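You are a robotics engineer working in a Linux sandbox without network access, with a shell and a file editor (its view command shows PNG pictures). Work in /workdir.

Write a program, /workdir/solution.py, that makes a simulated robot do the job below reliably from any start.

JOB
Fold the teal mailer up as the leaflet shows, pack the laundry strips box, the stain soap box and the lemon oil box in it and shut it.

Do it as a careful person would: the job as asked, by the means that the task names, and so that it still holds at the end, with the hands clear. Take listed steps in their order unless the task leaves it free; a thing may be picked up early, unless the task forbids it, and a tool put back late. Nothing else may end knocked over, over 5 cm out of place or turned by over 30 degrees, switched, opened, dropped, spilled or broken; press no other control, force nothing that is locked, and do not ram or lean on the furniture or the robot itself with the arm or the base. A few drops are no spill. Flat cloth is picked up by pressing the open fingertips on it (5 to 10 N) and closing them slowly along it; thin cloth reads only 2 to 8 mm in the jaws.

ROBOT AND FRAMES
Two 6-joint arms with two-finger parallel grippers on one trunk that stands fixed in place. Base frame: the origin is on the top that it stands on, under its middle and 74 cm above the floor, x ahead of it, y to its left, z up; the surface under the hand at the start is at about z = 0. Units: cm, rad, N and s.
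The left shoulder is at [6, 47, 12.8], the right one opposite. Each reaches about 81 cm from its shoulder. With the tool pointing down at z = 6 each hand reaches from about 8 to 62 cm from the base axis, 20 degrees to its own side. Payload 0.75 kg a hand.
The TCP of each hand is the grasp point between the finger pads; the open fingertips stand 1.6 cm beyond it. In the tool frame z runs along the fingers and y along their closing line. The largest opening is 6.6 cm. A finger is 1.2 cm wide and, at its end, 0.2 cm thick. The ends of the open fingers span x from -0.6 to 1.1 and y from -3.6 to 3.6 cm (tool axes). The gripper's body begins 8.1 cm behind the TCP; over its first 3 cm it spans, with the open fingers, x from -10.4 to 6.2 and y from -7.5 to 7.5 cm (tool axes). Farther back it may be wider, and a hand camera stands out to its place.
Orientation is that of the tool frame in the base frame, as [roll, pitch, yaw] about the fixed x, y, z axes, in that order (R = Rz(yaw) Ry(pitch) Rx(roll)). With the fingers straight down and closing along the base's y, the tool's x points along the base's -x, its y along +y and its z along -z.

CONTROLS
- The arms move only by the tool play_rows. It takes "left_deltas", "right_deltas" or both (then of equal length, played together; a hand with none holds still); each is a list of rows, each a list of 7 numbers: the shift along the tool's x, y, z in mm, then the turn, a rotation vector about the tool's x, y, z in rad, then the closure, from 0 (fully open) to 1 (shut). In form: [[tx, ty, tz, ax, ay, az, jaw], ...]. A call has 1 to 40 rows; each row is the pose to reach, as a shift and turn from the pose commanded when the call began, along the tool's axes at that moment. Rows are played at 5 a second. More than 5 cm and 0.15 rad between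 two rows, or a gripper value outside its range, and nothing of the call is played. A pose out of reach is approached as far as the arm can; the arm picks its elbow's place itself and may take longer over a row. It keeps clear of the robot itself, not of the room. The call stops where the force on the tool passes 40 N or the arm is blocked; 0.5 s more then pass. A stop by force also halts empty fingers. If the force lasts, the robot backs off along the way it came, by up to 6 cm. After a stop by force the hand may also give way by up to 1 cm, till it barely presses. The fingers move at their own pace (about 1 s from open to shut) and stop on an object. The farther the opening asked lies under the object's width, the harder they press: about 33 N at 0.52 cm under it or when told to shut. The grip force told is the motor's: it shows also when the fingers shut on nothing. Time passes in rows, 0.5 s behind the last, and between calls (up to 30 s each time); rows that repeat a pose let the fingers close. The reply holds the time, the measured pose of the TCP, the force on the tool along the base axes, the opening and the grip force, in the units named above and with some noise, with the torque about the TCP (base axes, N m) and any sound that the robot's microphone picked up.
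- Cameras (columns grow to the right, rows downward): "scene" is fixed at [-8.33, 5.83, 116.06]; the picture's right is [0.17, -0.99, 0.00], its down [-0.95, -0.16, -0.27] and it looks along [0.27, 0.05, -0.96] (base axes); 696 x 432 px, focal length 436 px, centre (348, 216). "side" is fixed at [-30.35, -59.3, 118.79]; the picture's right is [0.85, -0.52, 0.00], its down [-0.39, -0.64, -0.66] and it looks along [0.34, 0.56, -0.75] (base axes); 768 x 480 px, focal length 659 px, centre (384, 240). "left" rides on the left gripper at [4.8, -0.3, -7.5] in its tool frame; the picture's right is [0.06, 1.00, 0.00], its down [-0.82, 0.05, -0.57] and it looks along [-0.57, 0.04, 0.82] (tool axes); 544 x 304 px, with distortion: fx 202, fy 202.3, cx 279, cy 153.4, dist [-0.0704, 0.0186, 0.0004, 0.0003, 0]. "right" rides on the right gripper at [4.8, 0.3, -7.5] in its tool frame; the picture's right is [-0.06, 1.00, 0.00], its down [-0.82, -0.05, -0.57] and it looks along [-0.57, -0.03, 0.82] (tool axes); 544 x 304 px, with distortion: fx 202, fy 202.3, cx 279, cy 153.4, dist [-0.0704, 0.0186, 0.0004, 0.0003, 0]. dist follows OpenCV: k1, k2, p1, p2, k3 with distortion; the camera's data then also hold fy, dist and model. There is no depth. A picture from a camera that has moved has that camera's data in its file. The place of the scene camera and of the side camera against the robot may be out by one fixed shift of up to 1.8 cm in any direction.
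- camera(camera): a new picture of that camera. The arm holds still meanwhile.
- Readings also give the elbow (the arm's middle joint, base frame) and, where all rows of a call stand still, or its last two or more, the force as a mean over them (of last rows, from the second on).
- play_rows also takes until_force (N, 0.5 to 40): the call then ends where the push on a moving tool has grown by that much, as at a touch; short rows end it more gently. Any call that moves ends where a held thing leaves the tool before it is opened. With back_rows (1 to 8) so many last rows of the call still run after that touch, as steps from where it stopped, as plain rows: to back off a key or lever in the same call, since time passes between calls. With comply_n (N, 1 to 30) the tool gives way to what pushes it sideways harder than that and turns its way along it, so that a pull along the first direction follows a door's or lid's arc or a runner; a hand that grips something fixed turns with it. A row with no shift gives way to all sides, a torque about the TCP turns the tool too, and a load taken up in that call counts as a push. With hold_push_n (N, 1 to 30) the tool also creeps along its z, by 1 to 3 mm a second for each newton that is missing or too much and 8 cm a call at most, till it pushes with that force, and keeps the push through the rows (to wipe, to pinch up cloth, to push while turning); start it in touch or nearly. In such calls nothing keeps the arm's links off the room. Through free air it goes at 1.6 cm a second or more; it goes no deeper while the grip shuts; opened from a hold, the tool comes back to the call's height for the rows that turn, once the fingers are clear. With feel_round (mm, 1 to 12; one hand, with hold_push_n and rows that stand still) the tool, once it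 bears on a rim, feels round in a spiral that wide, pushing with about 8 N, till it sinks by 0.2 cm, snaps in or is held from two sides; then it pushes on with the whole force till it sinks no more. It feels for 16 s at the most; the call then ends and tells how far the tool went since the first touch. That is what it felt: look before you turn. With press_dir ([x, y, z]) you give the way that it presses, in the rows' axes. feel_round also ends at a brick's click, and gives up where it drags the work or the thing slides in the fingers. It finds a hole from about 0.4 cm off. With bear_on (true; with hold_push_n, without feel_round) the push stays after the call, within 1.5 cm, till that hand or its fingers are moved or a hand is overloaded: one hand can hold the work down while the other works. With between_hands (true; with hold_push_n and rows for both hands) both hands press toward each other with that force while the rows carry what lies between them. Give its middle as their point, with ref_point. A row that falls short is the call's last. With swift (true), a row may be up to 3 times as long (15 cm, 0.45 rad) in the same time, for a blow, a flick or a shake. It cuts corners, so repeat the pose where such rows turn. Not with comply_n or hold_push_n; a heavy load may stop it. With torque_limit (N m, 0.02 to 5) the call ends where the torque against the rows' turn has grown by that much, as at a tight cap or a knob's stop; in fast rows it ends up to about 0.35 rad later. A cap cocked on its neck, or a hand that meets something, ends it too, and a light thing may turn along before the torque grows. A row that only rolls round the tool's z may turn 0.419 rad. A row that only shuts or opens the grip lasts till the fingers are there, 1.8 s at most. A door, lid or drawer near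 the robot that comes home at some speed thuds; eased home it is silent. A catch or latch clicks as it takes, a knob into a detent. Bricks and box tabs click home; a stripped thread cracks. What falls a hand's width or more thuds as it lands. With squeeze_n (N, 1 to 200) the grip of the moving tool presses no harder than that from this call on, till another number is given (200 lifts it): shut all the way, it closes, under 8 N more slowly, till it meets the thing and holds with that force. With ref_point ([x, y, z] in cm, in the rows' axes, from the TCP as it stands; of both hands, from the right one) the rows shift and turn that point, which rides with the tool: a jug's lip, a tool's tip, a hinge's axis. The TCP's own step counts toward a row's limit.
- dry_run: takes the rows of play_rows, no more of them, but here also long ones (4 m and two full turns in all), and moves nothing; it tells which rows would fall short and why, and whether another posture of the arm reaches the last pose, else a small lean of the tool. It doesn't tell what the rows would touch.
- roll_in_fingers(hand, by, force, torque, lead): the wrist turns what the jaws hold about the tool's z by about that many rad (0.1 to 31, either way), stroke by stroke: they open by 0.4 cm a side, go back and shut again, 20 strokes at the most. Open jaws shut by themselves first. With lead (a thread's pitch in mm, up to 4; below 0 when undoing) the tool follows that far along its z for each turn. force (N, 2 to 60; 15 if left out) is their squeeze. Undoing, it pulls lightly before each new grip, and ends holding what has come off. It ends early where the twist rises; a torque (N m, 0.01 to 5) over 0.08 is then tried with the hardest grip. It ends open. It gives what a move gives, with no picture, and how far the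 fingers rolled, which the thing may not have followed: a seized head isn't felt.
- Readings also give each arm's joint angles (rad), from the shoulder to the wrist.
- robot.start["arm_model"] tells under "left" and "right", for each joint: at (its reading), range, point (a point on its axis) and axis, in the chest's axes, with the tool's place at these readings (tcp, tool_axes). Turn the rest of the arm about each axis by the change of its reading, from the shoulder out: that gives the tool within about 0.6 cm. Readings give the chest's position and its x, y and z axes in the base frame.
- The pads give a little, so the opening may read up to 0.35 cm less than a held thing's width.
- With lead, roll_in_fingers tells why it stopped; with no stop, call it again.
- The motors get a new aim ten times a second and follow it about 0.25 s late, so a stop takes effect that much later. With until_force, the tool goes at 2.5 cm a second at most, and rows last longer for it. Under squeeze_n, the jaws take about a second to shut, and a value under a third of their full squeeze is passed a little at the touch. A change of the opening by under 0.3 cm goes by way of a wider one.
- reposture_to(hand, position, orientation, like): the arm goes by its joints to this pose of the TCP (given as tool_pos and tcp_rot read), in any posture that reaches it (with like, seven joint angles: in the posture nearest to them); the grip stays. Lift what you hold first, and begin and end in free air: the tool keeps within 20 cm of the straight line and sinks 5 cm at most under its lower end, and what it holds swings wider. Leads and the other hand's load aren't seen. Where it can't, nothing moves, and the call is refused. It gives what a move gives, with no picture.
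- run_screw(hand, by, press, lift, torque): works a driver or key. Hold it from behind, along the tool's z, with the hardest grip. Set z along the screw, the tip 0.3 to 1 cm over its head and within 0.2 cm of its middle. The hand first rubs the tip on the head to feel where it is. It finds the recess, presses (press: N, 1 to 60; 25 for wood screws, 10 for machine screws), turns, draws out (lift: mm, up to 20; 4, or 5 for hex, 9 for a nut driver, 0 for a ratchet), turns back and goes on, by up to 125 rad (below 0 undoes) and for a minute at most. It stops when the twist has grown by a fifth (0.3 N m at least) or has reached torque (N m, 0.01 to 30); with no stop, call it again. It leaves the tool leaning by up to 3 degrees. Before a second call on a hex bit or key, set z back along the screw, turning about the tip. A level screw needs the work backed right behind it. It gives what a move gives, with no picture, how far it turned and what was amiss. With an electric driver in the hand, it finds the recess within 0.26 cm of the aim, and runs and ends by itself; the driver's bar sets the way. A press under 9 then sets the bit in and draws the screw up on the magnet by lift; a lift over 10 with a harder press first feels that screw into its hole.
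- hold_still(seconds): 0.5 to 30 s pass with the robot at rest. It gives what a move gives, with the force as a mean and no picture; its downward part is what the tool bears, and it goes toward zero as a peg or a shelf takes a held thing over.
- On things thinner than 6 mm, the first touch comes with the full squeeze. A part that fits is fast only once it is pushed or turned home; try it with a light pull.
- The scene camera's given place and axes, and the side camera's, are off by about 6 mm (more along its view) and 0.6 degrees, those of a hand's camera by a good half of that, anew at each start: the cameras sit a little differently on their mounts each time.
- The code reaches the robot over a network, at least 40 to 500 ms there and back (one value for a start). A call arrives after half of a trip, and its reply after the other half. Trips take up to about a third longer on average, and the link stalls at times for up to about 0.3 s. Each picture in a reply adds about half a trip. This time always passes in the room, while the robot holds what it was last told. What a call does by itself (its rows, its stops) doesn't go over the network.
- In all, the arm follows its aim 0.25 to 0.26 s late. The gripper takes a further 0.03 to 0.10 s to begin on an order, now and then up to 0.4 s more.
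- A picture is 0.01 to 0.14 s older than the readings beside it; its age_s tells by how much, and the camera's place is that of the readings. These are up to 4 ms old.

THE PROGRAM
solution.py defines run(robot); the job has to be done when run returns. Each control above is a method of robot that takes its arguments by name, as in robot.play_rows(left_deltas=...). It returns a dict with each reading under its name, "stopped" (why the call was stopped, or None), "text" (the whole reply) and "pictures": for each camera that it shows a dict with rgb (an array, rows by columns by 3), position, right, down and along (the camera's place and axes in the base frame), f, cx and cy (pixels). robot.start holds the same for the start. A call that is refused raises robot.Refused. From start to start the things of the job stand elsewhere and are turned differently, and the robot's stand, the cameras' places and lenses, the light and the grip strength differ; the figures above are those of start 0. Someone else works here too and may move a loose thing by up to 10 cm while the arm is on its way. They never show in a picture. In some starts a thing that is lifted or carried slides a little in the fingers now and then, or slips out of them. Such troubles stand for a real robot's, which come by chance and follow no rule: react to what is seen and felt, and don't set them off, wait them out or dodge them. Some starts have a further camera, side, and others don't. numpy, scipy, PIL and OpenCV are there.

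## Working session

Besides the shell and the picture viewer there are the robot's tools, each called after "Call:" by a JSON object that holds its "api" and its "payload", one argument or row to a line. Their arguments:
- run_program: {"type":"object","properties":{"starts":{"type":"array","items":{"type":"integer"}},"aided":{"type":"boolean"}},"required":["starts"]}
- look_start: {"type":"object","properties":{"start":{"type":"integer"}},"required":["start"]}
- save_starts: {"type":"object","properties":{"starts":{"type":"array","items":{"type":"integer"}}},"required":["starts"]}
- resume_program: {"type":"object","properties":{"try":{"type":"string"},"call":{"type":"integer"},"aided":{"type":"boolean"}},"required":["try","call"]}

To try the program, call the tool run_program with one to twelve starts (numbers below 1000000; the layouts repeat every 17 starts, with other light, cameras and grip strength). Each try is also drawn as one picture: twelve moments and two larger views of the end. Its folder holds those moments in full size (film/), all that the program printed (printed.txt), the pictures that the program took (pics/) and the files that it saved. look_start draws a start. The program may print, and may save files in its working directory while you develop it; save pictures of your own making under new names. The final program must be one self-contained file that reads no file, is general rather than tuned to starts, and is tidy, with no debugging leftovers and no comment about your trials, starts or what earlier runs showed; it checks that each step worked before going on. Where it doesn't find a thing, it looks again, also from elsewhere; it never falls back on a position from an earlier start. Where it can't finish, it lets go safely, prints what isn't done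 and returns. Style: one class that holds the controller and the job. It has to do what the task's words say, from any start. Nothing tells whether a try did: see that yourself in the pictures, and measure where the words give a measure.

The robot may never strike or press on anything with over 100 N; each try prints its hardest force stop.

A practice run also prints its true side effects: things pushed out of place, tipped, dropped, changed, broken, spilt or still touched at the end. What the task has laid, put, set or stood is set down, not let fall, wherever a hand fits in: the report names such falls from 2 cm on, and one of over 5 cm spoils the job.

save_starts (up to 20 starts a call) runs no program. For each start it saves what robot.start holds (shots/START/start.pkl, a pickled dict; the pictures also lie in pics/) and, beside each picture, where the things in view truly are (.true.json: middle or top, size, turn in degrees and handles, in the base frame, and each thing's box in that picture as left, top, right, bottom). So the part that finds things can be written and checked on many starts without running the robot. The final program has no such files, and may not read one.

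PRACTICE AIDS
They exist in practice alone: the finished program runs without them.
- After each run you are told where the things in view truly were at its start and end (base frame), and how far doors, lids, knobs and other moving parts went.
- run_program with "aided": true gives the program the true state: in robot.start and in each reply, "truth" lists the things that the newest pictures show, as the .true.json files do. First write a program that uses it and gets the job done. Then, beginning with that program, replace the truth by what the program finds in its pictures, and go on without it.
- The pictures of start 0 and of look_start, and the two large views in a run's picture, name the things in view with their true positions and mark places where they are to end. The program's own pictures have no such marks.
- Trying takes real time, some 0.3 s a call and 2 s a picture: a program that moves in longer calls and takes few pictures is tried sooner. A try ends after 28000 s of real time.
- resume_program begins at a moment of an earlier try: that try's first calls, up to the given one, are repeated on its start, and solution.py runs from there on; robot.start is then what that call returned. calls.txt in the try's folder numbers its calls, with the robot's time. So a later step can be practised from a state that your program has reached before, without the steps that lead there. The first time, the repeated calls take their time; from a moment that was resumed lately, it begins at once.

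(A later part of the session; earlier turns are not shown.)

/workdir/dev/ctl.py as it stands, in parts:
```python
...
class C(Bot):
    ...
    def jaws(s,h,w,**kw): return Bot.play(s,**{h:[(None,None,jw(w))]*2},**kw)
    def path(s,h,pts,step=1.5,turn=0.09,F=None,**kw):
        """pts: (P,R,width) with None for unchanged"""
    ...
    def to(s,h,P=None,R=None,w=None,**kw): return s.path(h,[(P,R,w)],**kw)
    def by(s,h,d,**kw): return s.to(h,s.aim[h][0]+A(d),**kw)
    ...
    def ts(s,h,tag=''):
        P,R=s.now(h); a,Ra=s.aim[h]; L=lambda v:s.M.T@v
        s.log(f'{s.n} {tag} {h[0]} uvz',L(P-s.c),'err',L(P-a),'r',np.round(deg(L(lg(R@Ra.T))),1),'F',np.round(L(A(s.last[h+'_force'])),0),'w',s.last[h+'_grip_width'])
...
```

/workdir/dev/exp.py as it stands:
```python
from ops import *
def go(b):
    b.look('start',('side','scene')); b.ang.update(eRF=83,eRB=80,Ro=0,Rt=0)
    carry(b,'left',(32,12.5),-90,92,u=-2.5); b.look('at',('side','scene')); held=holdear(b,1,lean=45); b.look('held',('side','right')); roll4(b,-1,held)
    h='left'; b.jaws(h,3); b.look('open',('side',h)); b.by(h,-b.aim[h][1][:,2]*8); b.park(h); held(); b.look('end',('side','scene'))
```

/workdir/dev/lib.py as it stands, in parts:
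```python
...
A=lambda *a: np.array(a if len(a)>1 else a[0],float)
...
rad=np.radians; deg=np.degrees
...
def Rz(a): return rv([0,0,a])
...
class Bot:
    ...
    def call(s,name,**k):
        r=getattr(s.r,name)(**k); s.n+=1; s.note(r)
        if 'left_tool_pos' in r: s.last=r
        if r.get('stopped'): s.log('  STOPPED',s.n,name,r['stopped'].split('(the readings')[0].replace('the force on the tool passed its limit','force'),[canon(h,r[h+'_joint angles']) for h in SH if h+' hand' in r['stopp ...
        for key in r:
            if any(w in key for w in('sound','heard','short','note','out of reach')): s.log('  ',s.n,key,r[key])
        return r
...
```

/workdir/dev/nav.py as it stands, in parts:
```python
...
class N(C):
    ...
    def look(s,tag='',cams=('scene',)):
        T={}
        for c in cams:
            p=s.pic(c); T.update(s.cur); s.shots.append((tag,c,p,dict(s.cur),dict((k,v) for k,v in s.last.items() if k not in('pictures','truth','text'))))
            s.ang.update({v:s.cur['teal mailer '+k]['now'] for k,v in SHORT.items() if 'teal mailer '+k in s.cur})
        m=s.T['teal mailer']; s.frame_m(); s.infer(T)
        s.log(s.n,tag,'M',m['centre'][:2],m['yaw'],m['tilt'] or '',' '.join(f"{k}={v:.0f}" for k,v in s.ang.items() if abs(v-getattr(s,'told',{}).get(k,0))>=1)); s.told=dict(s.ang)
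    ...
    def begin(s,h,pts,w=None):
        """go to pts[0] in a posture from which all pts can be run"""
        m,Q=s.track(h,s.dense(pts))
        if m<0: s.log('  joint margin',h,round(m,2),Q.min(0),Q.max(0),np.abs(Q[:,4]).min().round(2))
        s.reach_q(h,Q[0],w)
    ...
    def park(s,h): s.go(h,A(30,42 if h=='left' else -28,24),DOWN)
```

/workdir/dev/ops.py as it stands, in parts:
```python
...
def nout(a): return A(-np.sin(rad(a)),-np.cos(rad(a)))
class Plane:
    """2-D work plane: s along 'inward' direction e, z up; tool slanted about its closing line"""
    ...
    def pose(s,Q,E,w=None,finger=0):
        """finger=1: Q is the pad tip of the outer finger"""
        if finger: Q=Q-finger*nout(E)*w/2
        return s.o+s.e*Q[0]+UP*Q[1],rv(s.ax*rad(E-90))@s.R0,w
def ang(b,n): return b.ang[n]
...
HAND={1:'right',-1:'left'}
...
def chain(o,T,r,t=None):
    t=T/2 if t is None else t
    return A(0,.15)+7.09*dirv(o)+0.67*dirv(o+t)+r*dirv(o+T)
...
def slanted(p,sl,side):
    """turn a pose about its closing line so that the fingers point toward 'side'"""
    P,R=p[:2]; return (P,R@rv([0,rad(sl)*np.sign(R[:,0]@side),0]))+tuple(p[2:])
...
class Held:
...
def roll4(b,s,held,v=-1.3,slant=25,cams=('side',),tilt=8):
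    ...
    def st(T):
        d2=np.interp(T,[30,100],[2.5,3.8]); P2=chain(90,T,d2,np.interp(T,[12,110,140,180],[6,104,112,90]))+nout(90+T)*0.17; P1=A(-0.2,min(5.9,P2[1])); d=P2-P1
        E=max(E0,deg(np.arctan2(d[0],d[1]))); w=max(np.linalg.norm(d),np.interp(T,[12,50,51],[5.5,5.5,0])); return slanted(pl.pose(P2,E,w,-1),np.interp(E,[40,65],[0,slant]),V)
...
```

```bash
cd /workdir; cat dev/vis.py dev/view.py dev/fake.py dev/mkf.py
```

```text
from lib import *
from scipy.ndimage import map_coordinates
MID=0.15
def _half(pts): return pts+[(-u,v) for u,v in pts[::-1]]
def _panels():
    P={}
    def add(n,par,piv,ax,pts): P[n]=(par,A(*piv,MID),A(*ax,0),A([(u,v,MID) for u,v in pts]))
    add('base',None,(0,0),(1,0),_half([(10.33,-6.4),(10.33,6.4)]))
    add('F','base',(0,-6.4),(-1,0),_half([(0.01,-12.3),(0.7,-12.6),(1.0,-13.3),(10,-13.3),(10,-6.4)]))
    add('B','base',(0,6.4),(1,0),_half([(10,6.4),(10,13.5)]))
    add('Lid','B',(0,13.5),(1,0),_half([(9.2,13.5),(9.2,25.97)]))
    add('Tk','Lid',(0,25.97),(1,0),_half([(8.65,25.97),(8.65,30.4),(8.4,31.4),(7.7,32.1),(6.65,32.4)]))
    ear=[(10,6.75),(15.4,6.75),(15.75,7.1),(15.75,11.7),(13.45,12.95),(10,13.2)]
    wing=[(9.2,13.9),(10.6,14.35),(11.45,14.8),(12.7,15.8),(13.8,17.1),(14.7,18.4),(15.2,19.2),(15.2,23.2),(9.2,25.3)]
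    for s,n in((1,'R'),(-1,'L')):
        m=lambda pts,t=1:[(s*u,t*v) for u,v in pts][::s*t]
        add(n+'o','base',(s*10.33,0),(0,-s),m([(10.33,-6.45),(17.42,-6.45),(17.42,6.45),(10.33,6.45)]))
        add(n+'t',n+'o',(s*17.42,0),(0,-s),m([(17.42,-6.1),(18.09,-6.1),(18.09,6.1),(17.42,6.1)]))
        add(n+'i',n+'t',(s*18.09,0),(0,-s),m([(18.09,-6.05),(24.8,-5.75),(24.8,5.75),(18.09,6.05)]))
        add('e'+n+'F','F',(s*10,0),(0,-s),m(ear,-1)); add('e'+n+'B','B',(s*10,0),(0,-s),m(ear))
        add('w'+n,'Lid',(s*9.2,0),(0,-s),m(wing))
    return P
PAN=_panels()
def frames(ang):
    F={}
    for n,(par,piv,ax,pts) in PAN.items():
        if par is None: F[n]=(np.eye(3),np.zeros(3)); continue
        R0,t0=F[par]; R=rv(ax*rad(ang.get(n,0))); F[n]=(R0@R,t0+R0@(piv-R@piv))
    return F
def teal(rgb):
    x=cv2.GaussianBlur(rgb.astype(np.float32),(0,0),0.6); return ((x[...,1]+x[...,2])/2-x[...,0])/(x[...,1]+12),x.max(2)
def flat_edges(step=0.6):
    X=[];N=[]
    polys=[p[3][:,:2].astype(np.float32) for p in PAN.values()]
    for pts in polys:
        for a,b in zip(pts,np.roll(pts,-1,0)):
            L=np.linalg.norm(b-a); d=(b-a)/L; n=A(d[1],-d[0]); k=max(1,int(L/step))
            for t in(np.arange(k)+.5)/k:
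                x=a+(b-a)*t
                if all(cv2.pointPolygonTest(q,tuple(map(float,x+n*e)),False)<0 for q in polys for e in(0.1,0.5,0.9)): X.append([*x,0.3]); N.append([*n,0])
    return A(X),A(N)
EX,EN=flat_edges()
def find_edges(p,T,X,N,rng):
    """nearest teal->not teal step along the normal"""
    t,br=T; d=X-p['position']; z=d@p['along']; ok=(z>1)&(np.linalg.norm(d,axis=1)<z*2.1)
    z0=np.where(ok,1,np.nan); uv=proj(p,X); tang=proj(p,X+0.05*np.cross([0,0,1],N))-uv; n=np.stack([tang[:,1],-tang[:,0]],1); n/=np.linalg.norm(n,axis=1)[:,None]
    n*=np.sign(((proj(p,X+0.05*N)-uv)*n).sum(1))[:,None]
    s=np.arange(-rng-3,rng+3.01,0.5); G=uv[:,None]+n[:,None]*s[None,:,None]-0.5
    v=map_coordinates(t,[G[...,1],G[...,0]],order=1,cval=np.nan); w=map_coordinates(br,[G[...,1],G[...,0]],order=1,cval=np.nan)
    inner,outer=v[:,:-12],v[:,12:]; c=(v[:,5:-7]-v[:,7:-5])
    good=(inner>0.33)&(outer<0.12)&(w[:,12:]>0.75*w[:,:-12])&(w[:,12:]>55)
    c=np.where(good,c,-1); c[~np.isfinite(c)]=-1; k=np.argmax(c*(1-0.3*np.abs(s[6:-6])/rng),1); i=np.arange(len(X))
    ok&=c[i,k]>0.04
    mid=(inner[i,k]+outer[i,k])/2; seg=v[i[:,None],k[:,None]+np.arange(13)]
    pos=s[k]+0.5*(np.clip((seg-outer[i,k][:,None])/(inner[i,k]-outer[i,k])[:,None],0,1)[:,1:-1].sum(1)+0.5)
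    return ok,uv+n*pos[:,None],n
def moved(p,x):
    q=dict(p); R=rv(x[3:]); q['position']=p['position']+x[:3]
    for k in('right','down','along'): q[k]=R@p[k]
    return q
from scipy.optimize import least_squares
def fit_cam(p,c,a,x=None,ranges=(25,16,10,6,4,3)):
    T=teal(p['rgb']); X=c+EX@Rz(a).T; N=EN@Rz(a).T; x=np.zeros(6) if x is None else x
    for rng in ranges:
        ok,m,n=find_edges(moved(p,x),T,X,N,rng)
        f=lambda x:np.r_[((proj(moved(p,x),X[ok])-m[ok])*n[ok]).sum(1),x/A(2,2,2,.1,.1,.1)*(1 if rng<7 else 4)]
        r=least_squares(f,x,loss='cauchy',f_scale=max(0.5,rng/6)); x=r.x
    return x,ok.sum(),np.median(np.abs(r.fun[:-6])),np.sqrt(np.diag(np.linalg.inv(r.jac.T@r.jac)))*0.5,(X[ok],m[ok],n[ok])
def draw(p,c,a,ang={},im=None,k=1,col=(255,0,255)):
    im=cv2.resize(p['rgb'][:,:,::-1],None,fx=k,fy=k) if im is None else im
    for n,(R,t) in frames(ang).items():
        pts=PAN[n][3]; X=np.concatenate([np.linspace(u,v,6) for u,v in zip(pts,np.roll(pts,-1,0))]); X=c+(X@R.T+t)@Rz(a).T
        d=X-p['position']; ok=np.linalg.norm(d,axis=1)<2.1*(d@p['along']); uv=(proj(p,X)*k-.5).round().astype(int)
        for i in range(len(X)-1):
            if ok[i] and ok[i+1]: cv2.line(im,tuple(uv[i].tolist()),tuple(uv[i+1].tolist()),col,1)
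    return im
import sys,pickle,glob,os,numpy as np,cv2
def latest(): return sorted(glob.glob('/workdir/runs/*'),key=os.path.getmtime)[-1]
def crop(p,c,size,out):
    d=np.array(c,float)-p['position']; z=d@p['along']; u=p['cx']+p['f']*(d@p['right'])/z; v=p['cy']+p['f']*(d@p['down'])/z
    r=size/2*p['f']/z; k=out[0]/(2*r)
    M=np.array([[k,0,out[0]/2-k*u],[0,k,out[1]/2-k*v]])
    return cv2.warpAffine(p['rgb'],M,out,flags=cv2.INTER_CUBIC)
if __name__=='__main__':
    import argparse
    ap=argparse.ArgumentParser(); ap.add_argument('-r',default=None); ap.add_argument('-s',type=float,default=70); ap.add_argument('-c',default=None); ap.add_argument('-n',type=int,default=3); ap.add_argument('-w',type=int,default=440); ap.add_argument('-i',default=None); ap.add_argument('-k',default=None); ap.add_argument('-q',action='store_true')
    a=ap.parse_args(); d=latest() if a.r is None else glob.glob(f'/workdir/runs/{int(a.r):03d}_*')[0]
    if not a.q: print(d); print(open(d+'/log.txt').read())
    S=pickle.load(open(d+'/shots.pkl','rb')); out=(a.w,int(a.w*0.7)); T=[]; c=[20,10,3]
    if a.k: S=[s for s in S if s[1] in a.k.split(',')]
    if a.i: S=eval('S['+a.i+']') if ':' in a.i else [S[int(i)] for i in a.i.split(',')]
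    for tag,cam,p,tr,last in S:
        if 'teal mailer' in tr: c=np.array(tr['teal mailer']['centre'])+[3,0,4]
        if a.c: c=eval(a.c)
        if cam in('scene','side'): im=crop(p,c,a.s,out)
        else:
            im=p['rgb'][::-1,::-1]; w=int(im.shape[0]/0.7); x=(im.shape[1]-w)//2; im=cv2.resize(im[:,x:x+w],out,interpolation=cv2.INTER_CUBIC)
        im=(255*(im[:,:,::-1]/255.)**0.75).astype(np.uint8).copy(); cv2.putText(im,f'{tag} {cam}',(4,16),0,0.55,(0,0,255),2); T.append(im)
    while len(T)%a.n: T.append(T[0]*0)
    cv2.imwrite('/workdir/tmp/v.png',np.vstack([np.hstack(T[i:i+a.n]) for i in range(0,len(T),a.n)]))
"""kinematics-only stand-in: checks reach, joint ranges and hand clearance of dev/exp.py"""
import sys,os,pickle,traceback; sys.path.insert(0,'/workdir/dev')
from lib import *
import ctl,exp,vis,nav
def hull(p,R): return p+nav.HULL[:,:3]@R.T,nav.HULL[:,3]
class Fake:
    def __init__(s,d):
        s.start=pickle.load(open(d,'rb')); s.l={k:v for k,v in s.start.items() if k not in('pictures',)}; s.n=0
        s.p={h:(A(s.l[h+'_tool_pos']),Rot.from_euler('xyz',s.l[h+'_tcp_rot']).as_matrix()) for h in SH}; s.warn={}
        s.q={h:canon(h,s.l[h+'_joint angles']) for h in SH}
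        T={t['name']:t for t in s.l['truth']}; m=T['teal mailer']; s.c,s.M=A(*m['centre'][:2],0),Rz(rad(m['yaw']))
        s.ang={v:T['teal mailer '+k]['now'] for k,v in SHORT.items() if 'teal mailer '+k in T}
    def card(s,h,p,R):
        a,ra=hull(p,R); a=(a[1:]-s.c)@s.M; ra=ra[1:]
        for n,(Rp,t) in vis.frames(s.ang).items():
            x=(a-t)@Rp; poly=vis.PAN[n][3][:,:2].astype(np.float32)
            for i in np.where(np.abs(x[:,2]-.15)<ra)[0]:
                d=np.hypot(max(0,-cv2.pointPolygonTest(poly,(float(x[i,0]),float(x[i,1])),True)),x[i,2]-.15)-ra[i]
                if d<-0.2 and i>0: s.warn[s.n,h,n]=min((round(float(d),1),int(i)+1),s.warn.get((s.n,h,n),(9,0)))
    def set(s,h,p,R,like=None):
        q=ctl.ikn(h,p,R,s.q[h] if like is None else canon(h,like)); s.p[h]=(p,R); s.card(h,p,R)
        if q is None: print('call',s.n,h,'unreachable',p); return
        jump=like is None and np.abs(q-s.q[h]).max()>0.5; s.q[h]=q
        if jump or abs(q[3])>2.9 or abs(q[5])>2.9 or not .25<abs(q[4])<2.15 or q[1]>1.2 or q[2]<0.3: s.warn[s.n,h,'q']=np.round(q,2)
        j=q*(A(-1,1,1,-1,1,-1) if h=='left' else 1); s.l[h+'_joint angles']=[j[0],j[1],0,*j[2:]]; s.l[h+'_tool_pos']=p; s.l[h+'_tcp_rot']=Rot.from_matrix(R).as_euler('xyz')
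        (a,ra),(b,rb)=hull(*s.p['left']),hull(*s.p['right']); d=(np.linalg.norm(a[:,None]-b,axis=2)-ra[:,None]-rb).min()
        if d<1.5: s.warn[s.n,'clear']=min(round(d,1),s.warn.get((s.n,'clear'),9))
        a,ra=hull(p,R); z=(a[1:,2]-ra[1:]).min()
        if z<0.0: s.warn[s.n,h,'table']=round(z,1)
    def reposture_to(s,hand,position,orientation,**k): s.n+=1; s.set(hand,A(position),Rot.from_euler('xyz',orientation).as_matrix(),k.get('like')); return dict(s.l)
    def play_rows(s,**k):
        s.n+=1; p0=dict(s.p)
        for h in SH:
            for r in k.get(h+'_deltas',[]): s.set(h,p0[h][0]+p0[h][1]@A(r[:3])/10,p0[h][1]@rv(r[3:6])); s.l[h+'_grip_width']=6.6*(1-r[6])
        return dict(s.l)
    def hold_still(s,**k): s.n+=1; return dict(s.l)
    def camera(s,camera): s.n+=1; return dict(truth=s.l.get('truth'),pictures={camera:None})
if __name__=='__main__':
    os.chdir('/workdir/tmp'); f=Fake(sys.argv[1] if len(sys.argv)>1 else 'fake.pkl'); b=nav.N(f)
    try: exp.go(b)
    except Exception: print(traceback.format_exc()[-600:])
    print(''.join(l for l in open('log.txt') if l.startswith('  ')),'calls',f.n); print('; '.join(f"{' '.join(map(str,k))} {v}" for k,v in f.warn.items()))
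"""fake start from the last look of a run"""
import sys,pickle,glob
S=pickle.load(open(glob.glob(f'/workdir/runs/{int(sys.argv[1]):03d}_*')[0]+'/shots.pkl','rb')); T={}
for s in S: T.update(s[3])
sys.path.insert(0,'/workdir/dev'); from lib import SHORT
for k,v in SHORT.items():
    for a in sys.argv[2:]:
        if a.split('=')[0]==v: T['teal mailer '+k]=dict(name='teal mailer '+k,now=float(a.split('=')[1]))
d=dict(S[-1][4]); d['truth']=list(T.values()); pickle.dump(d,open('/workdir/tmp/fake.pkl','wb'))
```

```bash
cd /workdir; python dev/view.py -k left -n 5 -w 300; cp tmp/v.png tmp/v1.png;  python dev/view.py -q -k side -n 5 -w 300 -s 45
```

```text
/workdir/runs/039_start2
2 start M [27.6, 11.1] -90.0  eLF=82 eLB=85 B=56 F=92
11 moved M [32.1, 12.4] -90.0  B=58 Lid=-1 eRF=83 eRB=80
13 at M [32.1, 12.4] -90.0  
17 holdear r uvz [10.2   3.1   4.09] err [ 0.1   0.17 -0.2 ] r [-0.1  0.  -0.3] F [ 1. -2.  8.] w 0.18
19 held M [32.3, 12.1] -92.0  B=91 eRB=89
24 tilt M [32.2, 12.0] -92.0 7 Lo=20 Ro=7 eRB=88
28 under M [32.1, 12.0] -92.0  Li=6 Lt=6 Lo=10 Lid=-2 Ro=1 eRB=90
29  l uvz [-18.08  -0.96   8.73] err [-0.05  0.14 -0.13] r [-0.   0.2  0.3] F [-2.  0. -1.] w 0.59
31 sw M [32.1, 12.0] -91.0  Li=9 Lt=10 Lo=45 eLF=85 F=88 Lid=-1
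32  l uvz [-12.45  -0.68   8.48] err [-0.12  0.21  0.17] r [ 0.2 -0.2  0.4] F [-2. -3.  1.] w 5.45
34 sw M [32.1, 12.0] -91.0  Li=4 Lt=5 Lo=88 eLF=89 eLB=90 Lid=0
35  l uvz [-10.44  -0.69   7.8 ] err [-0.3   0.24 -0.01] r [-0.1 -0.   0.2] F [-5. -4.  2.] w 5.46
37 sw M [32.1, 12.0] -91.0  Li=12 Lt=29 Lo=90
38  l uvz [-8.39 -0.82  6.91] err [0.02 0.14 0.22] r [ 0.2 -0.6  0.3] F [-3. -1.  2.] w 4.73
40 sw M [32.1, 12.0] -91.0  Li=9 Lt=86
41  l uvz [-8.38 -0.82  5.45] err [0.17 0.14 0.16] r [ 0.4 -0.3 -0.1] F [ 1. -0.  5.] w 4.23
43 sw M [32.1, 12.0] -91.0  Li=27 Lt=100
44  l uvz [-9.08 -0.86  4.05] err [0.13 0.08 0.21] r [ 0.5 -0.2  0.2] F [1. 0. 5.] w 2.71
46 sw M [32.1, 12.0] -91.0  Li=55
47  l uvz [-9.56 -0.95  3.87] err [ 0.58 -0.02  0.43] r [ 0.6 -1.5  0.8] F [5. 1. 4.] w 1.88
49 sw M [32.0, 12.1] -91.0  Li=75 Lt=90 Lo=89
1.87
52 shut M [32.0, 12.1] -91.0  
55 open M [32.0, 12.1] -91.0  Li=72 Lt=91 Lid=-1
63 end M [31.5, 12.5] -91.0  Rt=3 Li=40 Lt=56 Lo=51 eLF=86 eLB=85 B=70 Ro=-1
```

View /workdir/tmp/v1.png

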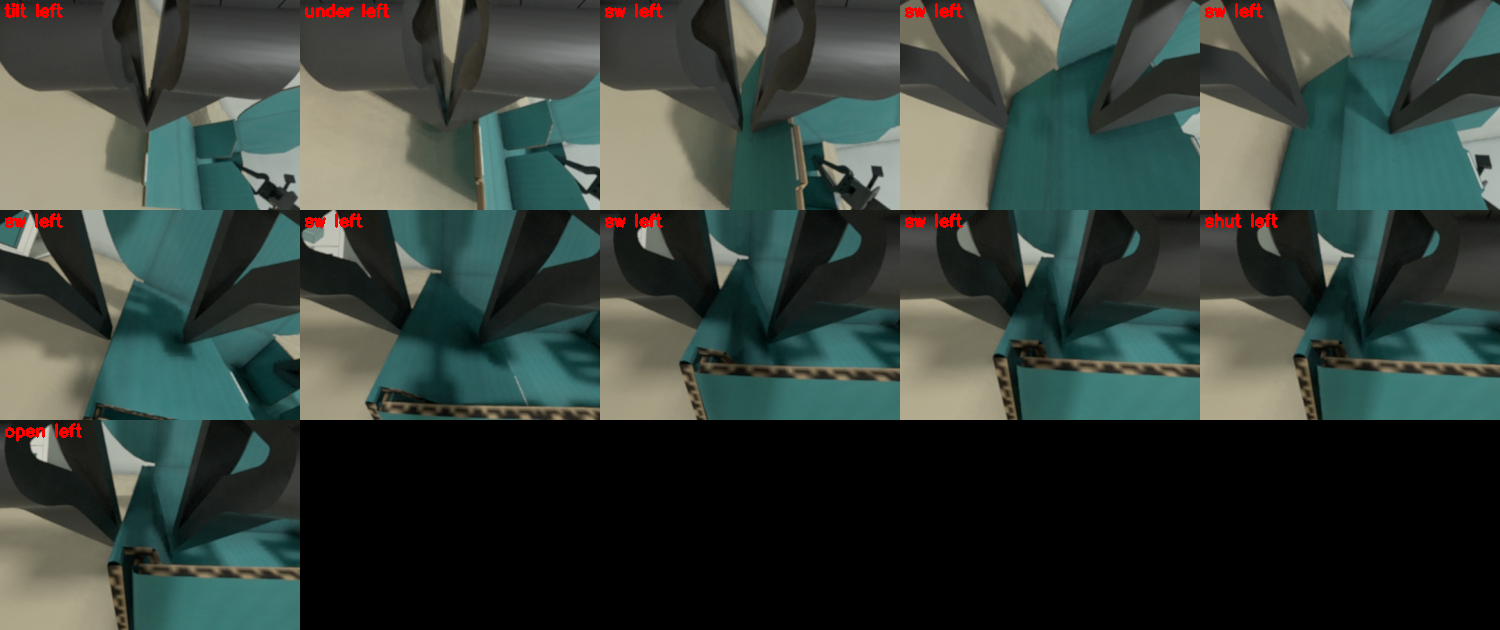

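View /workdir/tmp/v.png

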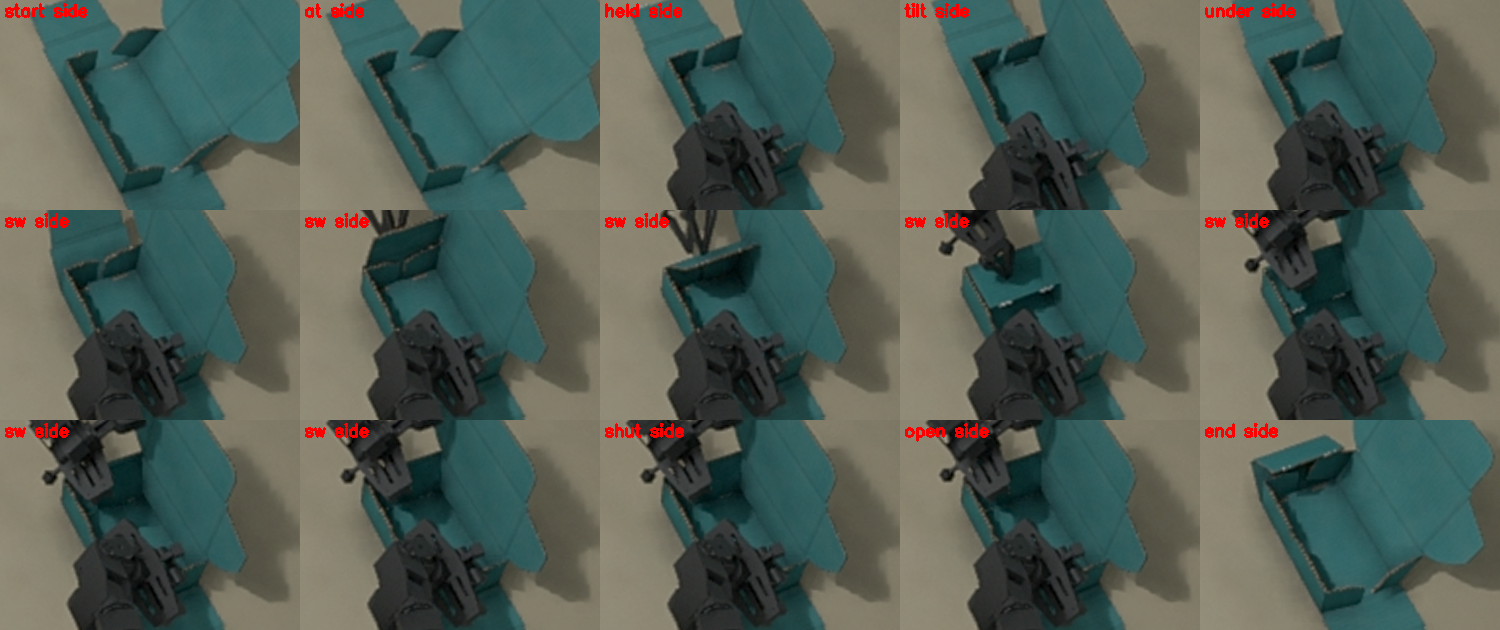

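```bash
cd /workdir; cat > dev/exp.py <<'E'
from ops import *
def go(b):
    b.look('start',('side','left')); s=-1; h='left'; cams=('side',h); slant=25
    pl=Plane(b,h,(s*10.33,-1.3),(-s,0),0,(0,-1,0)); V=b.M[:,1]; E0=40
    def st(T):
        d2=np.interp(T,[127,150],[3.8,5.7]); P2=chain(90,T,d2,np.interp(T,[127,150,165,180],[100,100,85,65]))+nout(90+T)*0.17; P1=A(-0.2,min(5.9,P2[1])); d=P2-P1
        return slanted(pl.pose(P2,90,np.linalg.norm(d),-1),slant,V)
    p=[st(T) for T in np.linspace(130,180,21)]
    for seg in(p[:9],p[9:13],p[13:17],p[17:]): b.path(h,seg); b.ts(h); b.look('sw',cams)
    b.jaws(h,0); b.log(b.last[h+'_grip_width']); b.look('shut',cams)
    b.jaws(h,3); b.look('open',('side',h)); b.by(h,-b.aim[h][1][:,2]*9); b.look('end',('side',h))
E
```

```text
(no output)
```

Call:
{"api": "resume_program", "payload": {
  "try": "039_start2",
  "call": 271,
  "aided": true
}}

```text
start 2: the program ran to its end; ended at 377 s after 23 calls; force stops 0; side effects: sample box right back ear is still touched; sample box right front ear is still touched; picture: runs/040_start2/film.png
truly, at the start (base frame, cm): teal mailer middle [10.8, 20.3, 0.2], turned -111.0 degrees; laundry strips box middle [27.7, -22.1, 1.7], turned -76.0 degrees; teal mailer inside top [11.2, 20.2, 0.3], turned -111.0 degrees; stain soap box middle [18.9, -24.3, 1.8], turned -76.0 degrees; lemon oil box middle [10.7, -26.4, 1.8], turned -76.0 degrees; teal mailer tuck flap middle [38.0, 9.8, 0.2], turned to -0.0 degrees (shut 90.0, open 0.0); teal mailer lid middle [29.2, 13.2, 0.2], turned to -0.0 degrees (shut 90.0, open 0.0); teal mailer right lid wing middle [25.0, 2.1, 0.2], turned to 0.0 degrees (shut 90.0, open 0.0); teal mailer left lid wing middle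 [33.6, 24.2, 0.2], turned to 0.0 degrees (shut 90.0, open 0.0); teal mailer back wall middle [20.1, 16.7, 0.2], turned to -0.0 degrees (shut 90.0, open 0.0); small black board middle [19.2, -24.3, 0.5], turned -76.0 degrees; teal mailer right back ear middle [15.3, 4.8, 0.2], turned to 0.0 degrees (shut 90.0, open 0.0); teal mailer left back ear middle [24.6, 28.8, 0.2], turned to 0.0 degrees (shut 90.0, open 0.0); teal mailer right outer wall middle [5.8, 7.4, 0.2], turned to 0.0 degrees (shut 90.0, open 0.0); teal mailer left outer wall middle [15.9, 33.3, 0.2], turned to 0.0 degrees (shut 90.0, open 0.0); teal mailer right wall top middle [4.4, 3.8, 0.2], turned to 0.0 degrees (shut 90.0, open 0.0)
truly, at the end (base frame, cm): teal mailer middle [31.8, 12.1, 0.2], turned -90.0 degrees; laundry strips box middle [27.7, -22.2, 1.7], turned -76.0 degrees; teal mailer inside top [32.2, 12.1, 0.3], turned -90.0 degrees; stain soap box middle [18.9, -24.4, 1.8], turned -76.0 degrees; lemon oil box middle [10.7, -26.5, 1.8], turned -76.0 degrees; teal mailer right back ear middle [35.3, 2.1, 3.6], turned to 90.1 degrees (shut 90.0, open 0.0); teal mailer right front ear middle [28.2, 1.8, 3.7], turned to 84.0 degrees (shut 90.0, open 0.0); teal mailer left wall top middle [31.8, 22.1, 7.3], turned to 80.1 degrees (shut 90.0, open 0.0); teal mailer right outer wall middle [31.8, -1.8, 0.2], turned to 0.3 degrees (shut 90.0, open 0.0); teal mailer left front ear middle [28.2, 22.1, 3.7], turned to 89.6 degrees (shut 90.0, open 0.0); teal mailer left inner wall middle [31.8, 21.7, 3.9], turned to 99.2 degrees (shut 90.0, open 0.0); teal mailer left outer wall middle [31.8, 22.4, 3.7], turned to 89.7 degrees (shut 90.0, open 0.0); teal mailer right wall top middle [31.8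, -5.7, 0.2], turned to 0.7 degrees (shut 90.0, open 0.0); teal mailer right lid wing middle [38.2, 0.2, 13.6], turned to 0.6 degrees (shut 90.0, open 0.0); teal mailer back wall middle [38.2, 12.1, 3.7], turned to 90.3 degrees (shut 90.0, open 0.0); teal mailer left back ear middle [35.3, 22.1, 3.6], turned to 89.6 degrees (shut 90.0, open 0.0)
truly, parts that move: teal mailer tuck flap turns from 90 (shut) to 0 (open) degrees: -0 at the start, -0 to -0 on the way, 0 at the end; teal mailer lid turns from 90 (shut) to 0 (open) degrees: -0 at the start, -0.7 to -0 on the way, -0.7 at the end; teal mailer right lid wing turns from 90 (shut) to 0 (open) degrees: 0 at the start, 0 to 0.6 on the way, 0.6 at the end; teal mailer left lid wing turns from 90 (shut) to 0 (open) degrees: 0 at the start, 0 to 0.2 on the way, 0.2 at the end; teal mailer back wall turns from 90 (shut) to 0 (open) degrees: -0 at the start, -0 to 90.9 on the way, 90.3 at the end; teal mailer right back ear turns from 90 (shut) to 0 (open) degrees: 0 at the start, 0 to 90.2 on the way, 90.1 at the end; teal mailer left back ear turns from 90 (shut) to 0 (open) degrees: 0 at the start, 0 to 90 on the way, 89.6 at the end; teal mailer right outer wall turns from 90 (shut) to 0 (open) degrees: 0 at the start, 0 to 6.6 on the way, 0.3 at the end
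```

```bash
cd /workdir; python dev/view.py -n 4 -w 360 -s 40
```

```text
/workdir/runs/040_start2
2 start M [32.1, 12.0] -91.0  Li=26 Lt=99 Lo=90 F=88 eRF=83 eLF=90 eRB=90 eLB=90 B=90
3  l uvz [-8.52 -1.18  2.46] err [0.08 0.12 0.19] r [ 0.5 -0.4  0.2] F [2. 2. 5.] w 3.84
5 sw M [32.1, 12.0] -91.0  Li=52
6  l uvz [-8.94 -1.23  1.97] err [0.1  0.07 0.02] r [ 0.1 -0.  -0. ] F [1. 1. 2.] w 2.98
8 sw M [32.1, 12.1] -91.0  Li=62
9  l uvz [-9.22 -1.23  2.03] err [0.2  0.07 0.24] r [ 0.2 -0.9  0.6] F [3. 1. 3.] w 2.19
11 sw M [32.1, 12.0] -91.0  Li=83 Lt=84 Lo=89
12  l uvz [-9.9  -1.22  2.14] err [0.15 0.08 0.31] r [ 0.4 -0.6 -0. ] F [1. 1. 5.] w 1.02
14 sw M [32.1, 12.0] -91.0  Li=109 Lt=69
0.82
17 shut M [32.1, 12.0] -91.0  Li=107 Lt=73
20 open M [32.1, 12.0] -91.0  Li=100 Lt=80
23 end M [31.8, 12.1] -90.0  
```

View /workdir/tmp/v.png

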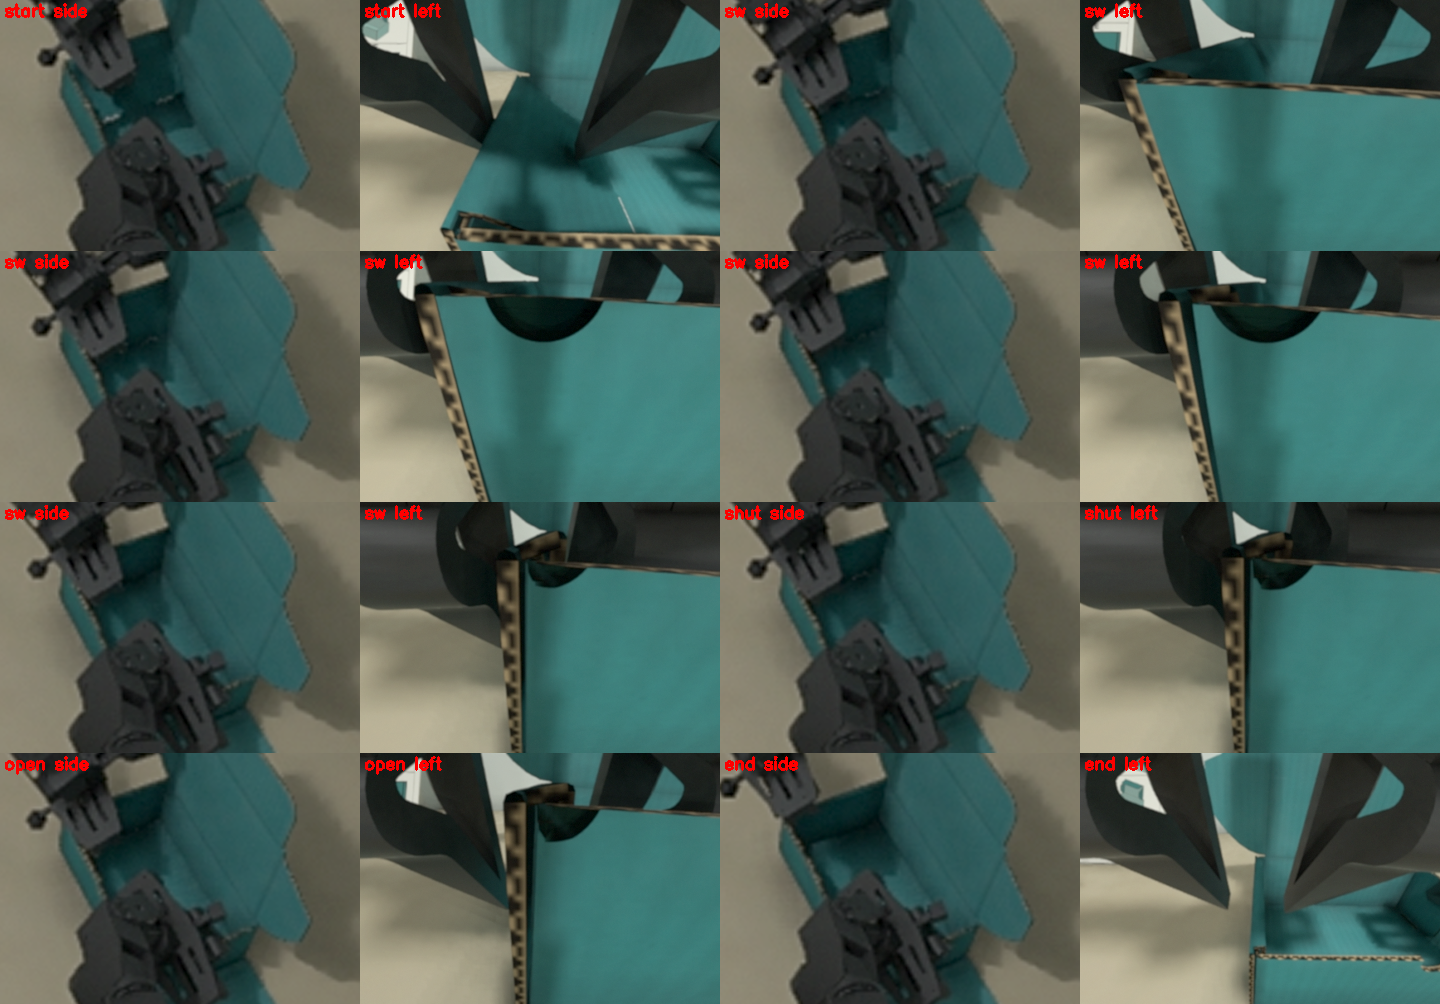

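```bash
cd /workdir; python - <<'E'
import re
s=open('dev/ops.py').read()
s=s.replace("d2=np.interp(T,[30,100],[2.5,3.8]); P2=chain(90,T,d2,np.interp(T,[12,110,140,180],[6,104,112,90]))","d2=np.interp(T,[30,100,125,150],[2.5,3.8,3.8,5.7]); P2=chain(90,T,d2,np.interp(T,[12,110,150,165,180],[6,104,100,85,65]))")
s+='''
def holdwall(b,s,to=None,v=-1.3,slant=25,f=6):
    h=HAND[s]; pl=Plane(b,h,(s*10.0,v),(-s,0),0,(0,-1,0)); P,R=slanted(pl.pose(A(0,3.8),90),slant,b.M[:,1])[:2]
    b.begin(h,[(P-R[:,2]*8,R),(P,R)],3.5); b.to(h,P); b.jaws(h,0)
    if to is not None:
        T=Rz(rad(to[2]))@b.M.T; b.to(h,A(*to[:2],0)+T@(P-b.c),T@R); b.look('moved',('scene','side'))
    b.to(h,F=A(0,0,-f)); b.ts(h,'holdwall'); return Held(b,h,s,f)
'''
open('dev/ops.py','w').write(s)
E
cat > dev/exp.py <<'E'
from ops import *
def go(b):
    b.look('start',('side','scene')); b.ang.update(eRF=84,eRB=90,Ro=0,Rt=0,Lo=90,Lt=80,Li=100,B=90,F=88,eLF=90,eLB=90)
    h='right'; b.jaws(h,3); b.by(h,-b.aim[h][1][:,2]*8); b.park(h); b.look('free',('side','scene'))
    held=holdwall(b,-1,(32,22,-90)); roll4(b,1,held)
    b.jaws(h,3); b.look('open',('side',h)); b.by(h,-b.aim[h][1][:,2]*9); b.park(h); held(); b.look('end',('side','scene'))
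E
python dev/mkf.py 40; python dev/fake.py; grep -i -n "click\|sound" runs/040_start2/*.txt | head
```

```text
 calls 60
3 right eRF (-0.4, 4); 3 right eRB (-0.8, 2); 11 left Lo (-0.9, 3); 11 left Lt (-1.4, 3); 11 left Li (-1.4, 3); 11 left eLF (-0.8, 2); 12 left Lo (-0.9, 3); 12 left Lt (-1.4, 3); 12 left Li (-1.4, 3); 12 left eLF (-0.8, 2); 13 left Lo (-1.4, 2); 13 left Lt (-1.4, 2); 13 left Li (-0.8, 2); 13 left eLF (-1.0, 2); 41 right eRF (-1.0, 3); 44 right eRF (-1.4, 2); 47 right eRF (-1.4, 2); 50 right eRF (-1.4, 2); 53 right eRF (-0.3, 2)
```

Call:
{"api": "resume_program", "payload": {
  "try": "040_start2",
  "call": 294,
  "aided": true
}}

```text
start 2: the program ran to its end; ended at 394 s after 16 calls; force stops 0; side effects: sample box left side is still touched; sample box left inner is still touched; picture: runs/041_start2/film.png
truly, at the start (base frame, cm): teal mailer middle [10.8, 20.3, 0.2], turned -111.0 degrees; laundry strips box middle [27.7, -22.1, 1.7], turned -76.0 degrees; teal mailer inside top [11.2, 20.2, 0.3], turned -111.0 degrees; stain soap box middle [18.9, -24.3, 1.8], turned -76.0 degrees; lemon oil box middle [10.7, -26.4, 1.8], turned -76.0 degrees; teal mailer tuck flap middle [38.0, 9.8, 0.2], turned to -0.0 degrees (shut 90.0, open 0.0); teal mailer lid middle [29.2, 13.2, 0.2], turned to -0.0 degrees (shut 90.0, open 0.0); teal mailer right lid wing middle [25.0, 2.1, 0.2], turned to 0.0 degrees (shut 90.0, open 0.0); teal mailer left lid wing middle [33.6, 24.2, 0.2], turned to 0.0 degrees (shut 90.0, open 0.0); teal mailer back wall middle [20.1, 16.7, 0.2], turned to -0.0 degrees (shut 90.0, open 0.0); small black board middle [19.2, -24.3, 0.5], turned -76.0 degrees; teal mailer right back ear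 middle [15.3, 4.8, 0.2], turned to 0.0 degrees (shut 90.0, open 0.0); teal mailer left back ear middle [24.6, 28.8, 0.2], turned to 0.0 degrees (shut 90.0, open 0.0); teal mailer right outer wall middle [5.8, 7.4, 0.2], turned to 0.0 degrees (shut 90.0, open 0.0); teal mailer left outer wall middle [15.9, 33.3, 0.2], turned to 0.0 degrees (shut 90.0, open 0.0); teal mailer right wall top middle [4.4, 3.8, 0.2], turned to 0.0 degrees (shut 90.0, open 0.0)
truly, at the end (base frame, cm): teal mailer middle [31.9, 22.0, 0.2], turned -91.0 degrees; laundry strips box middle [27.7, -22.2, 1.7], turned -76.0 degrees; teal mailer inside top [32.3, 22.0, 0.3], turned -91.0 degrees; stain soap box middle [18.9, -24.4, 1.8], turned -76.0 degrees; lemon oil box middle [10.7, -26.5, 1.8], turned -76.0 degrees; teal mailer left front ear middle [28.4, 32.1, 3.6], turned to 89.6 degrees (shut 90.0, open 0.0); teal mailer left inner wall middle [32.0, 31.7, 3.9], turned to 99.7 degrees (shut 90.0, open 0.0); teal mailer left outer wall middle [32.0, 32.4, 3.7], turned to 89.7 degrees (shut 90.0, open 0.0); teal mailer left wall top middle [32.0, 32.1, 7.3], turned to 80.6 degrees (shut 90.0, open 0.0); teal mailer front wall middle [25.4, 22.1, 3.7], turned to 88.9 degrees (shut 90.0, open 0.0); teal mailer left lid wing middle [38.4, 33.9, 13.5], turned to 0.2 degrees (shut 90.0, open 0.0); teal mailer back wall middle [38.3, 22.0, 3.7], turned to 90.2 degrees (shut 90.0, open 0.0); teal mailer lid middle [38.3, 22.0, 13.5], turned to -0.6 degrees (shut 90.0, open 0.0); teal mailer right front ear middle [28.0, 11.1, 3.7], turned to 68.9 degrees (shut 90.0, open 0.0); teal mailer right back ear middle [35.3, 11.6, 3.6], turned to 80.6 degrees (shut 90.0, open 0.0); teal mailer tuck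 flap middle [38.4, 22.0, 22.9], turned to 0.0 degrees (shut 90.0, open 0.0)
truly, parts that move: teal mailer tuck flap turns from 90 (shut) to 0 (open) degrees: -0 at the start, -0 to -0 on the way, 0 at the end; teal mailer lid turns from 90 (shut) to 0 (open) degrees: -0 at the start, -0.7 to -0 on the way, -0.6 at the end; teal mailer right lid wing turns from 90 (shut) to 0 (open) degrees: 0 at the start, 0 to 0.6 on the way, 0.6 at the end; teal mailer left lid wing turns from 90 (shut) to 0 (open) degrees: 0 at the start, 0 to 0.2 on the way, 0.2 at the end; teal mailer back wall turns from 90 (shut) to 0 (open) degrees: -0 at the start, -0 to 90.4 on the way, 90.2 at the end; teal mailer right back ear turns from 90 (shut) to 0 (open) degrees: 0 at the start, 0 to 90.2 on the way, 80.6 at the end; teal mailer left back ear turns from 90 (shut) to 0 (open) degrees: 0 at the start, 0 to 0 on the way, 0 at the end; teal mailer right outer wall turns from 90 (shut) to 0 (open) degrees: 0 at the start, 0 to 0.6 on the way, 0.2 at the end
```

```bash
cd /workdir; python dev/view.py -n 5 -w 300 -s 55 -k side; tail -5 runs/041_start2/calls.txt | cut -c1-300
```

```text
/workdir/runs/041_start2
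2 start M [31.8, 12.1] -90.0  Li=99 Lt=80 Lo=90 B=90 eRF=84 eLF=90 eRB=90 F=88
   3 heard click, click
7 free M [31.8, 12.1] -90.0  eRF=69 eRB=81 eLB=90
15 moved M [31.9, 22.0] -91.0  
16 holdwall l uvz [-10.05  -1.52   3.72] err [-0.07 -0.15 -0.08] r [-0.1 -0.1 -0.4] F [1. 2. 3.] w 0.82
Traceback (most recent call last):
  File "solution.py", line 6, in run
    try: exp.go(b)
         ~~~~~~^^^
  File "/workdir/dev/exp.py", line 5, in go
    held=holdwall(b,-1,(32,22,-90)); roll4(b,1,held)
                                     ~~~~~^^^^^^^^^^
  File "/workdir/dev/ops.py", line 190, in roll4
    b.begin(h,pre+p1+p2,0); held.tilt(tilt); b.look('tilt',cams+(h,)); b.path(h,pre[1:]); held.tilt(0); cams=cams+(h,); b.look('under',cams)
    ~~~~~~~^^^^^^^^^^^^^^^
  File "/workdir/dev/nav.py", line 82, in begin
    m,Q=s.track(h,s.dense(pts))
        ~~~~~~~^^^^^^^^^^^^^^^^
  File "/workdir/dev/nav.py", line 50, in track
    if Q[-1] is None: raise ValueError(f'{h} cannot reach {poses[len(Q)-1][0]}')
                      ^^^^^^^^^^^^^^^^^^^^^^^^^^^^^^^^^^^^^^^^^^^^^^^^^^^^^^^^^^
ValueError: right cannot reach [30.46 13.8   6.34]


306 390.6 s play_rows
307 392.5 s play_rows
308 392.6 s camera
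309 392.7 s camera
310 393.5 s play_rows
```

View /workdir/tmp/v.png

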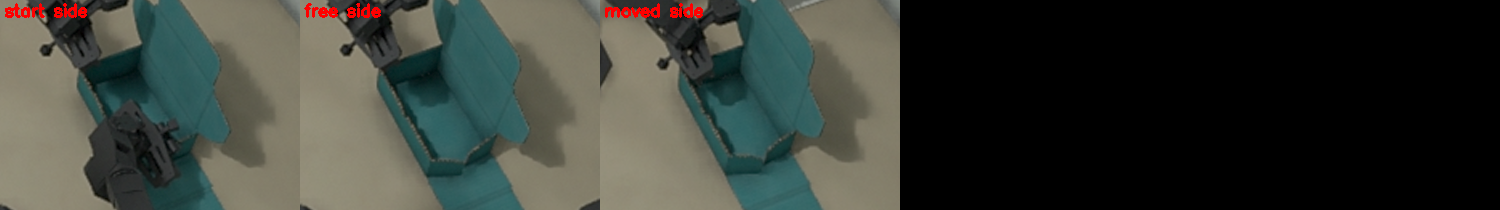

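```bash
cd /workdir; sed -i 's/(32,22,-90)/(32,17,-88)/' dev/exp.py; python - <<'E'
s=open('/workdir/dev/exp.py').read()
s=s.replace("h='right'; b.jaws(h,3)","b.call('hold_still',seconds=0.5); h='right'; b.jaws(h,3)")
open('/workdir/dev/exp.py','w').write(s)
E
cat runs/040_start2/printed.txt | head; ls runs/040_start2
```

```text
calls.txt
film
film.png
log.txt
pics
printed.txt
shots.pkl
solution.py
state.pkl
```

Call:
{"api": "resume_program", "payload": {
  "try": "040_start2",
  "call": 294,
  "aided": true
}}

```text
start 2: the program ran to its end; ended at 435 s after 61 calls; force stops 0; side effects: none; picture: runs/042_start2/film.png
truly, at the start (base frame, cm): teal mailer middle [10.8, 20.3, 0.2], turned -111.0 degrees; laundry strips box middle [27.7, -22.1, 1.7], turned -76.0 degrees; teal mailer inside top [11.2, 20.2, 0.3], turned -111.0 degrees; stain soap box middle [18.9, -24.3, 1.8], turned -76.0 degrees; lemon oil box middle [10.7, -26.4, 1.8], turned -76.0 degrees; teal mailer tuck flap middle [38.0, 9.8, 0.2], turned to -0.0 degrees (shut 90.0, open 0.0); teal mailer lid middle [29.2, 13.2, 0.2], turned to -0.0 degrees (shut 90.0, open 0.0); teal mailer right lid wing middle [25.0, 2.1, 0.2], turned to 0.0 degrees (shut 90.0, open 0.0); teal mailer left lid wing middle [33.6, 24.2, 0.2], turned to 0.0 degrees (shut 90.0, open 0.0); teal mailer back wall middle [20.1, 16.7, 0.2], turned to -0.0 degrees (shut 90.0, open 0.0); small black board middle [19.2, -24.3, 0.5], turned -76.0 degrees; teal mailer right back ear middle [15.3, 4.8, 0.2], turned to 0.0 degrees (shut 90.0, open 0.0); teal mailer left back ear middle [24.6, 28.8, 0.2], turned to 0.0 degrees (shut 90.0, open 0.0); teal mailer right outer wall middle [5.8, 7.4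, 0.2], turned to 0.0 degrees (shut 90.0, open 0.0); teal mailer left outer wall middle [15.9, 33.3, 0.2], turned to 0.0 degrees (shut 90.0, open 0.0); teal mailer right wall top middle [4.4, 3.8, 0.2], turned to 0.0 degrees (shut 90.0, open 0.0)
truly, at the end (base frame, cm): teal mailer middle [31.9, 17.0, 0.2], turned -89.0 degrees; laundry strips box middle [26.2, -22.5, 1.7], turned -66.0 degrees; teal mailer inside top [32.3, 17.0, 0.3], turned -89.0 degrees; stain soap box middle [18.9, -24.4, 1.8], turned -76.0 degrees; lemon oil box middle [10.7, -26.5, 1.8], turned -76.0 degrees; teal mailer left lid wing middle [38.9, 29.0, 13.5], turned to 0.2 degrees (shut 90.0, open 0.0); teal mailer left wall top middle [31.7, 27.0, 7.3], turned to 81.4 degrees (shut 90.0, open 0.0); teal mailer left outer wall middle [31.7, 27.4, 3.7], turned to 89.7 degrees (shut 90.0, open 0.0); teal mailer left inner wall middle [31.7, 26.7, 3.9], turned to 97.9 degrees (shut 90.0, open 0.0); teal mailer tuck flap middle [39.7, 17.2, 22.9], turned to 0.0 degrees (shut 90.0, open 0.0); teal mailer left front ear middle [28.2, 27.0, 3.6], turned to 89.6 degrees (shut 90.0, open 0.0); small black board middle [19.2, -24.3, 0.5], turned -76.0 degrees; teal mailer lid middle [39.1, 17.2, 13.5], turned to -0.6 degrees (shut 90.0, open 0.0); orange t-shirt middle [33.6, 62.3, 3.1]; teal mailer front wall middle [25.5, 16.9, 3.7], turned to 90.3 degrees (shut 90.0, open 0.0); teal mailer back wall middle [38.5, 17.1, 3.7], turned to 86.8 degrees (shut 90.0, open 0.0)
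truly, parts that move: teal mailer tuck flap turns from 90 (shut) to 0 (open) degrees: -0 at the start, -0 to -0 on the way, 0 at the end; teal mailer lid turns from 90 (shut) to 0 (open) degrees: -0 at the start, -0.7 to -0 on the way, -0.6 at the end; teal mailer right lid wing turns from 90 (shut) to 0 (open) degrees: 0 at the start, 0 to 0.6 on the way, 0.5 at the end; teal mailer left lid wing turns from 90 (shut) to 0 (open) degrees: 0 at the start, 0 to 0.2 on the way, 0.2 at the end; teal mailer back wall turns from 90 (shut) to 0 (open) degrees: -0 at the start, -0 to 90.3 on the way, 86.8 at the end; teal mailer right back ear turns from 90 (shut) to 0 (open) degrees: 0 at the start, 0 to 120.2 on the way, 80.7 at the end; teal mailer left back ear turns from 90 (shut) to 0 (open) degrees: 0 at the start, 0 to 90 on the way, 89.6 at the end; teal mailer right outer wall turns from 90 (shut) to 0 (open) degrees: 0 at the start, 0 to 36 on the way, 16.5 at the end
```

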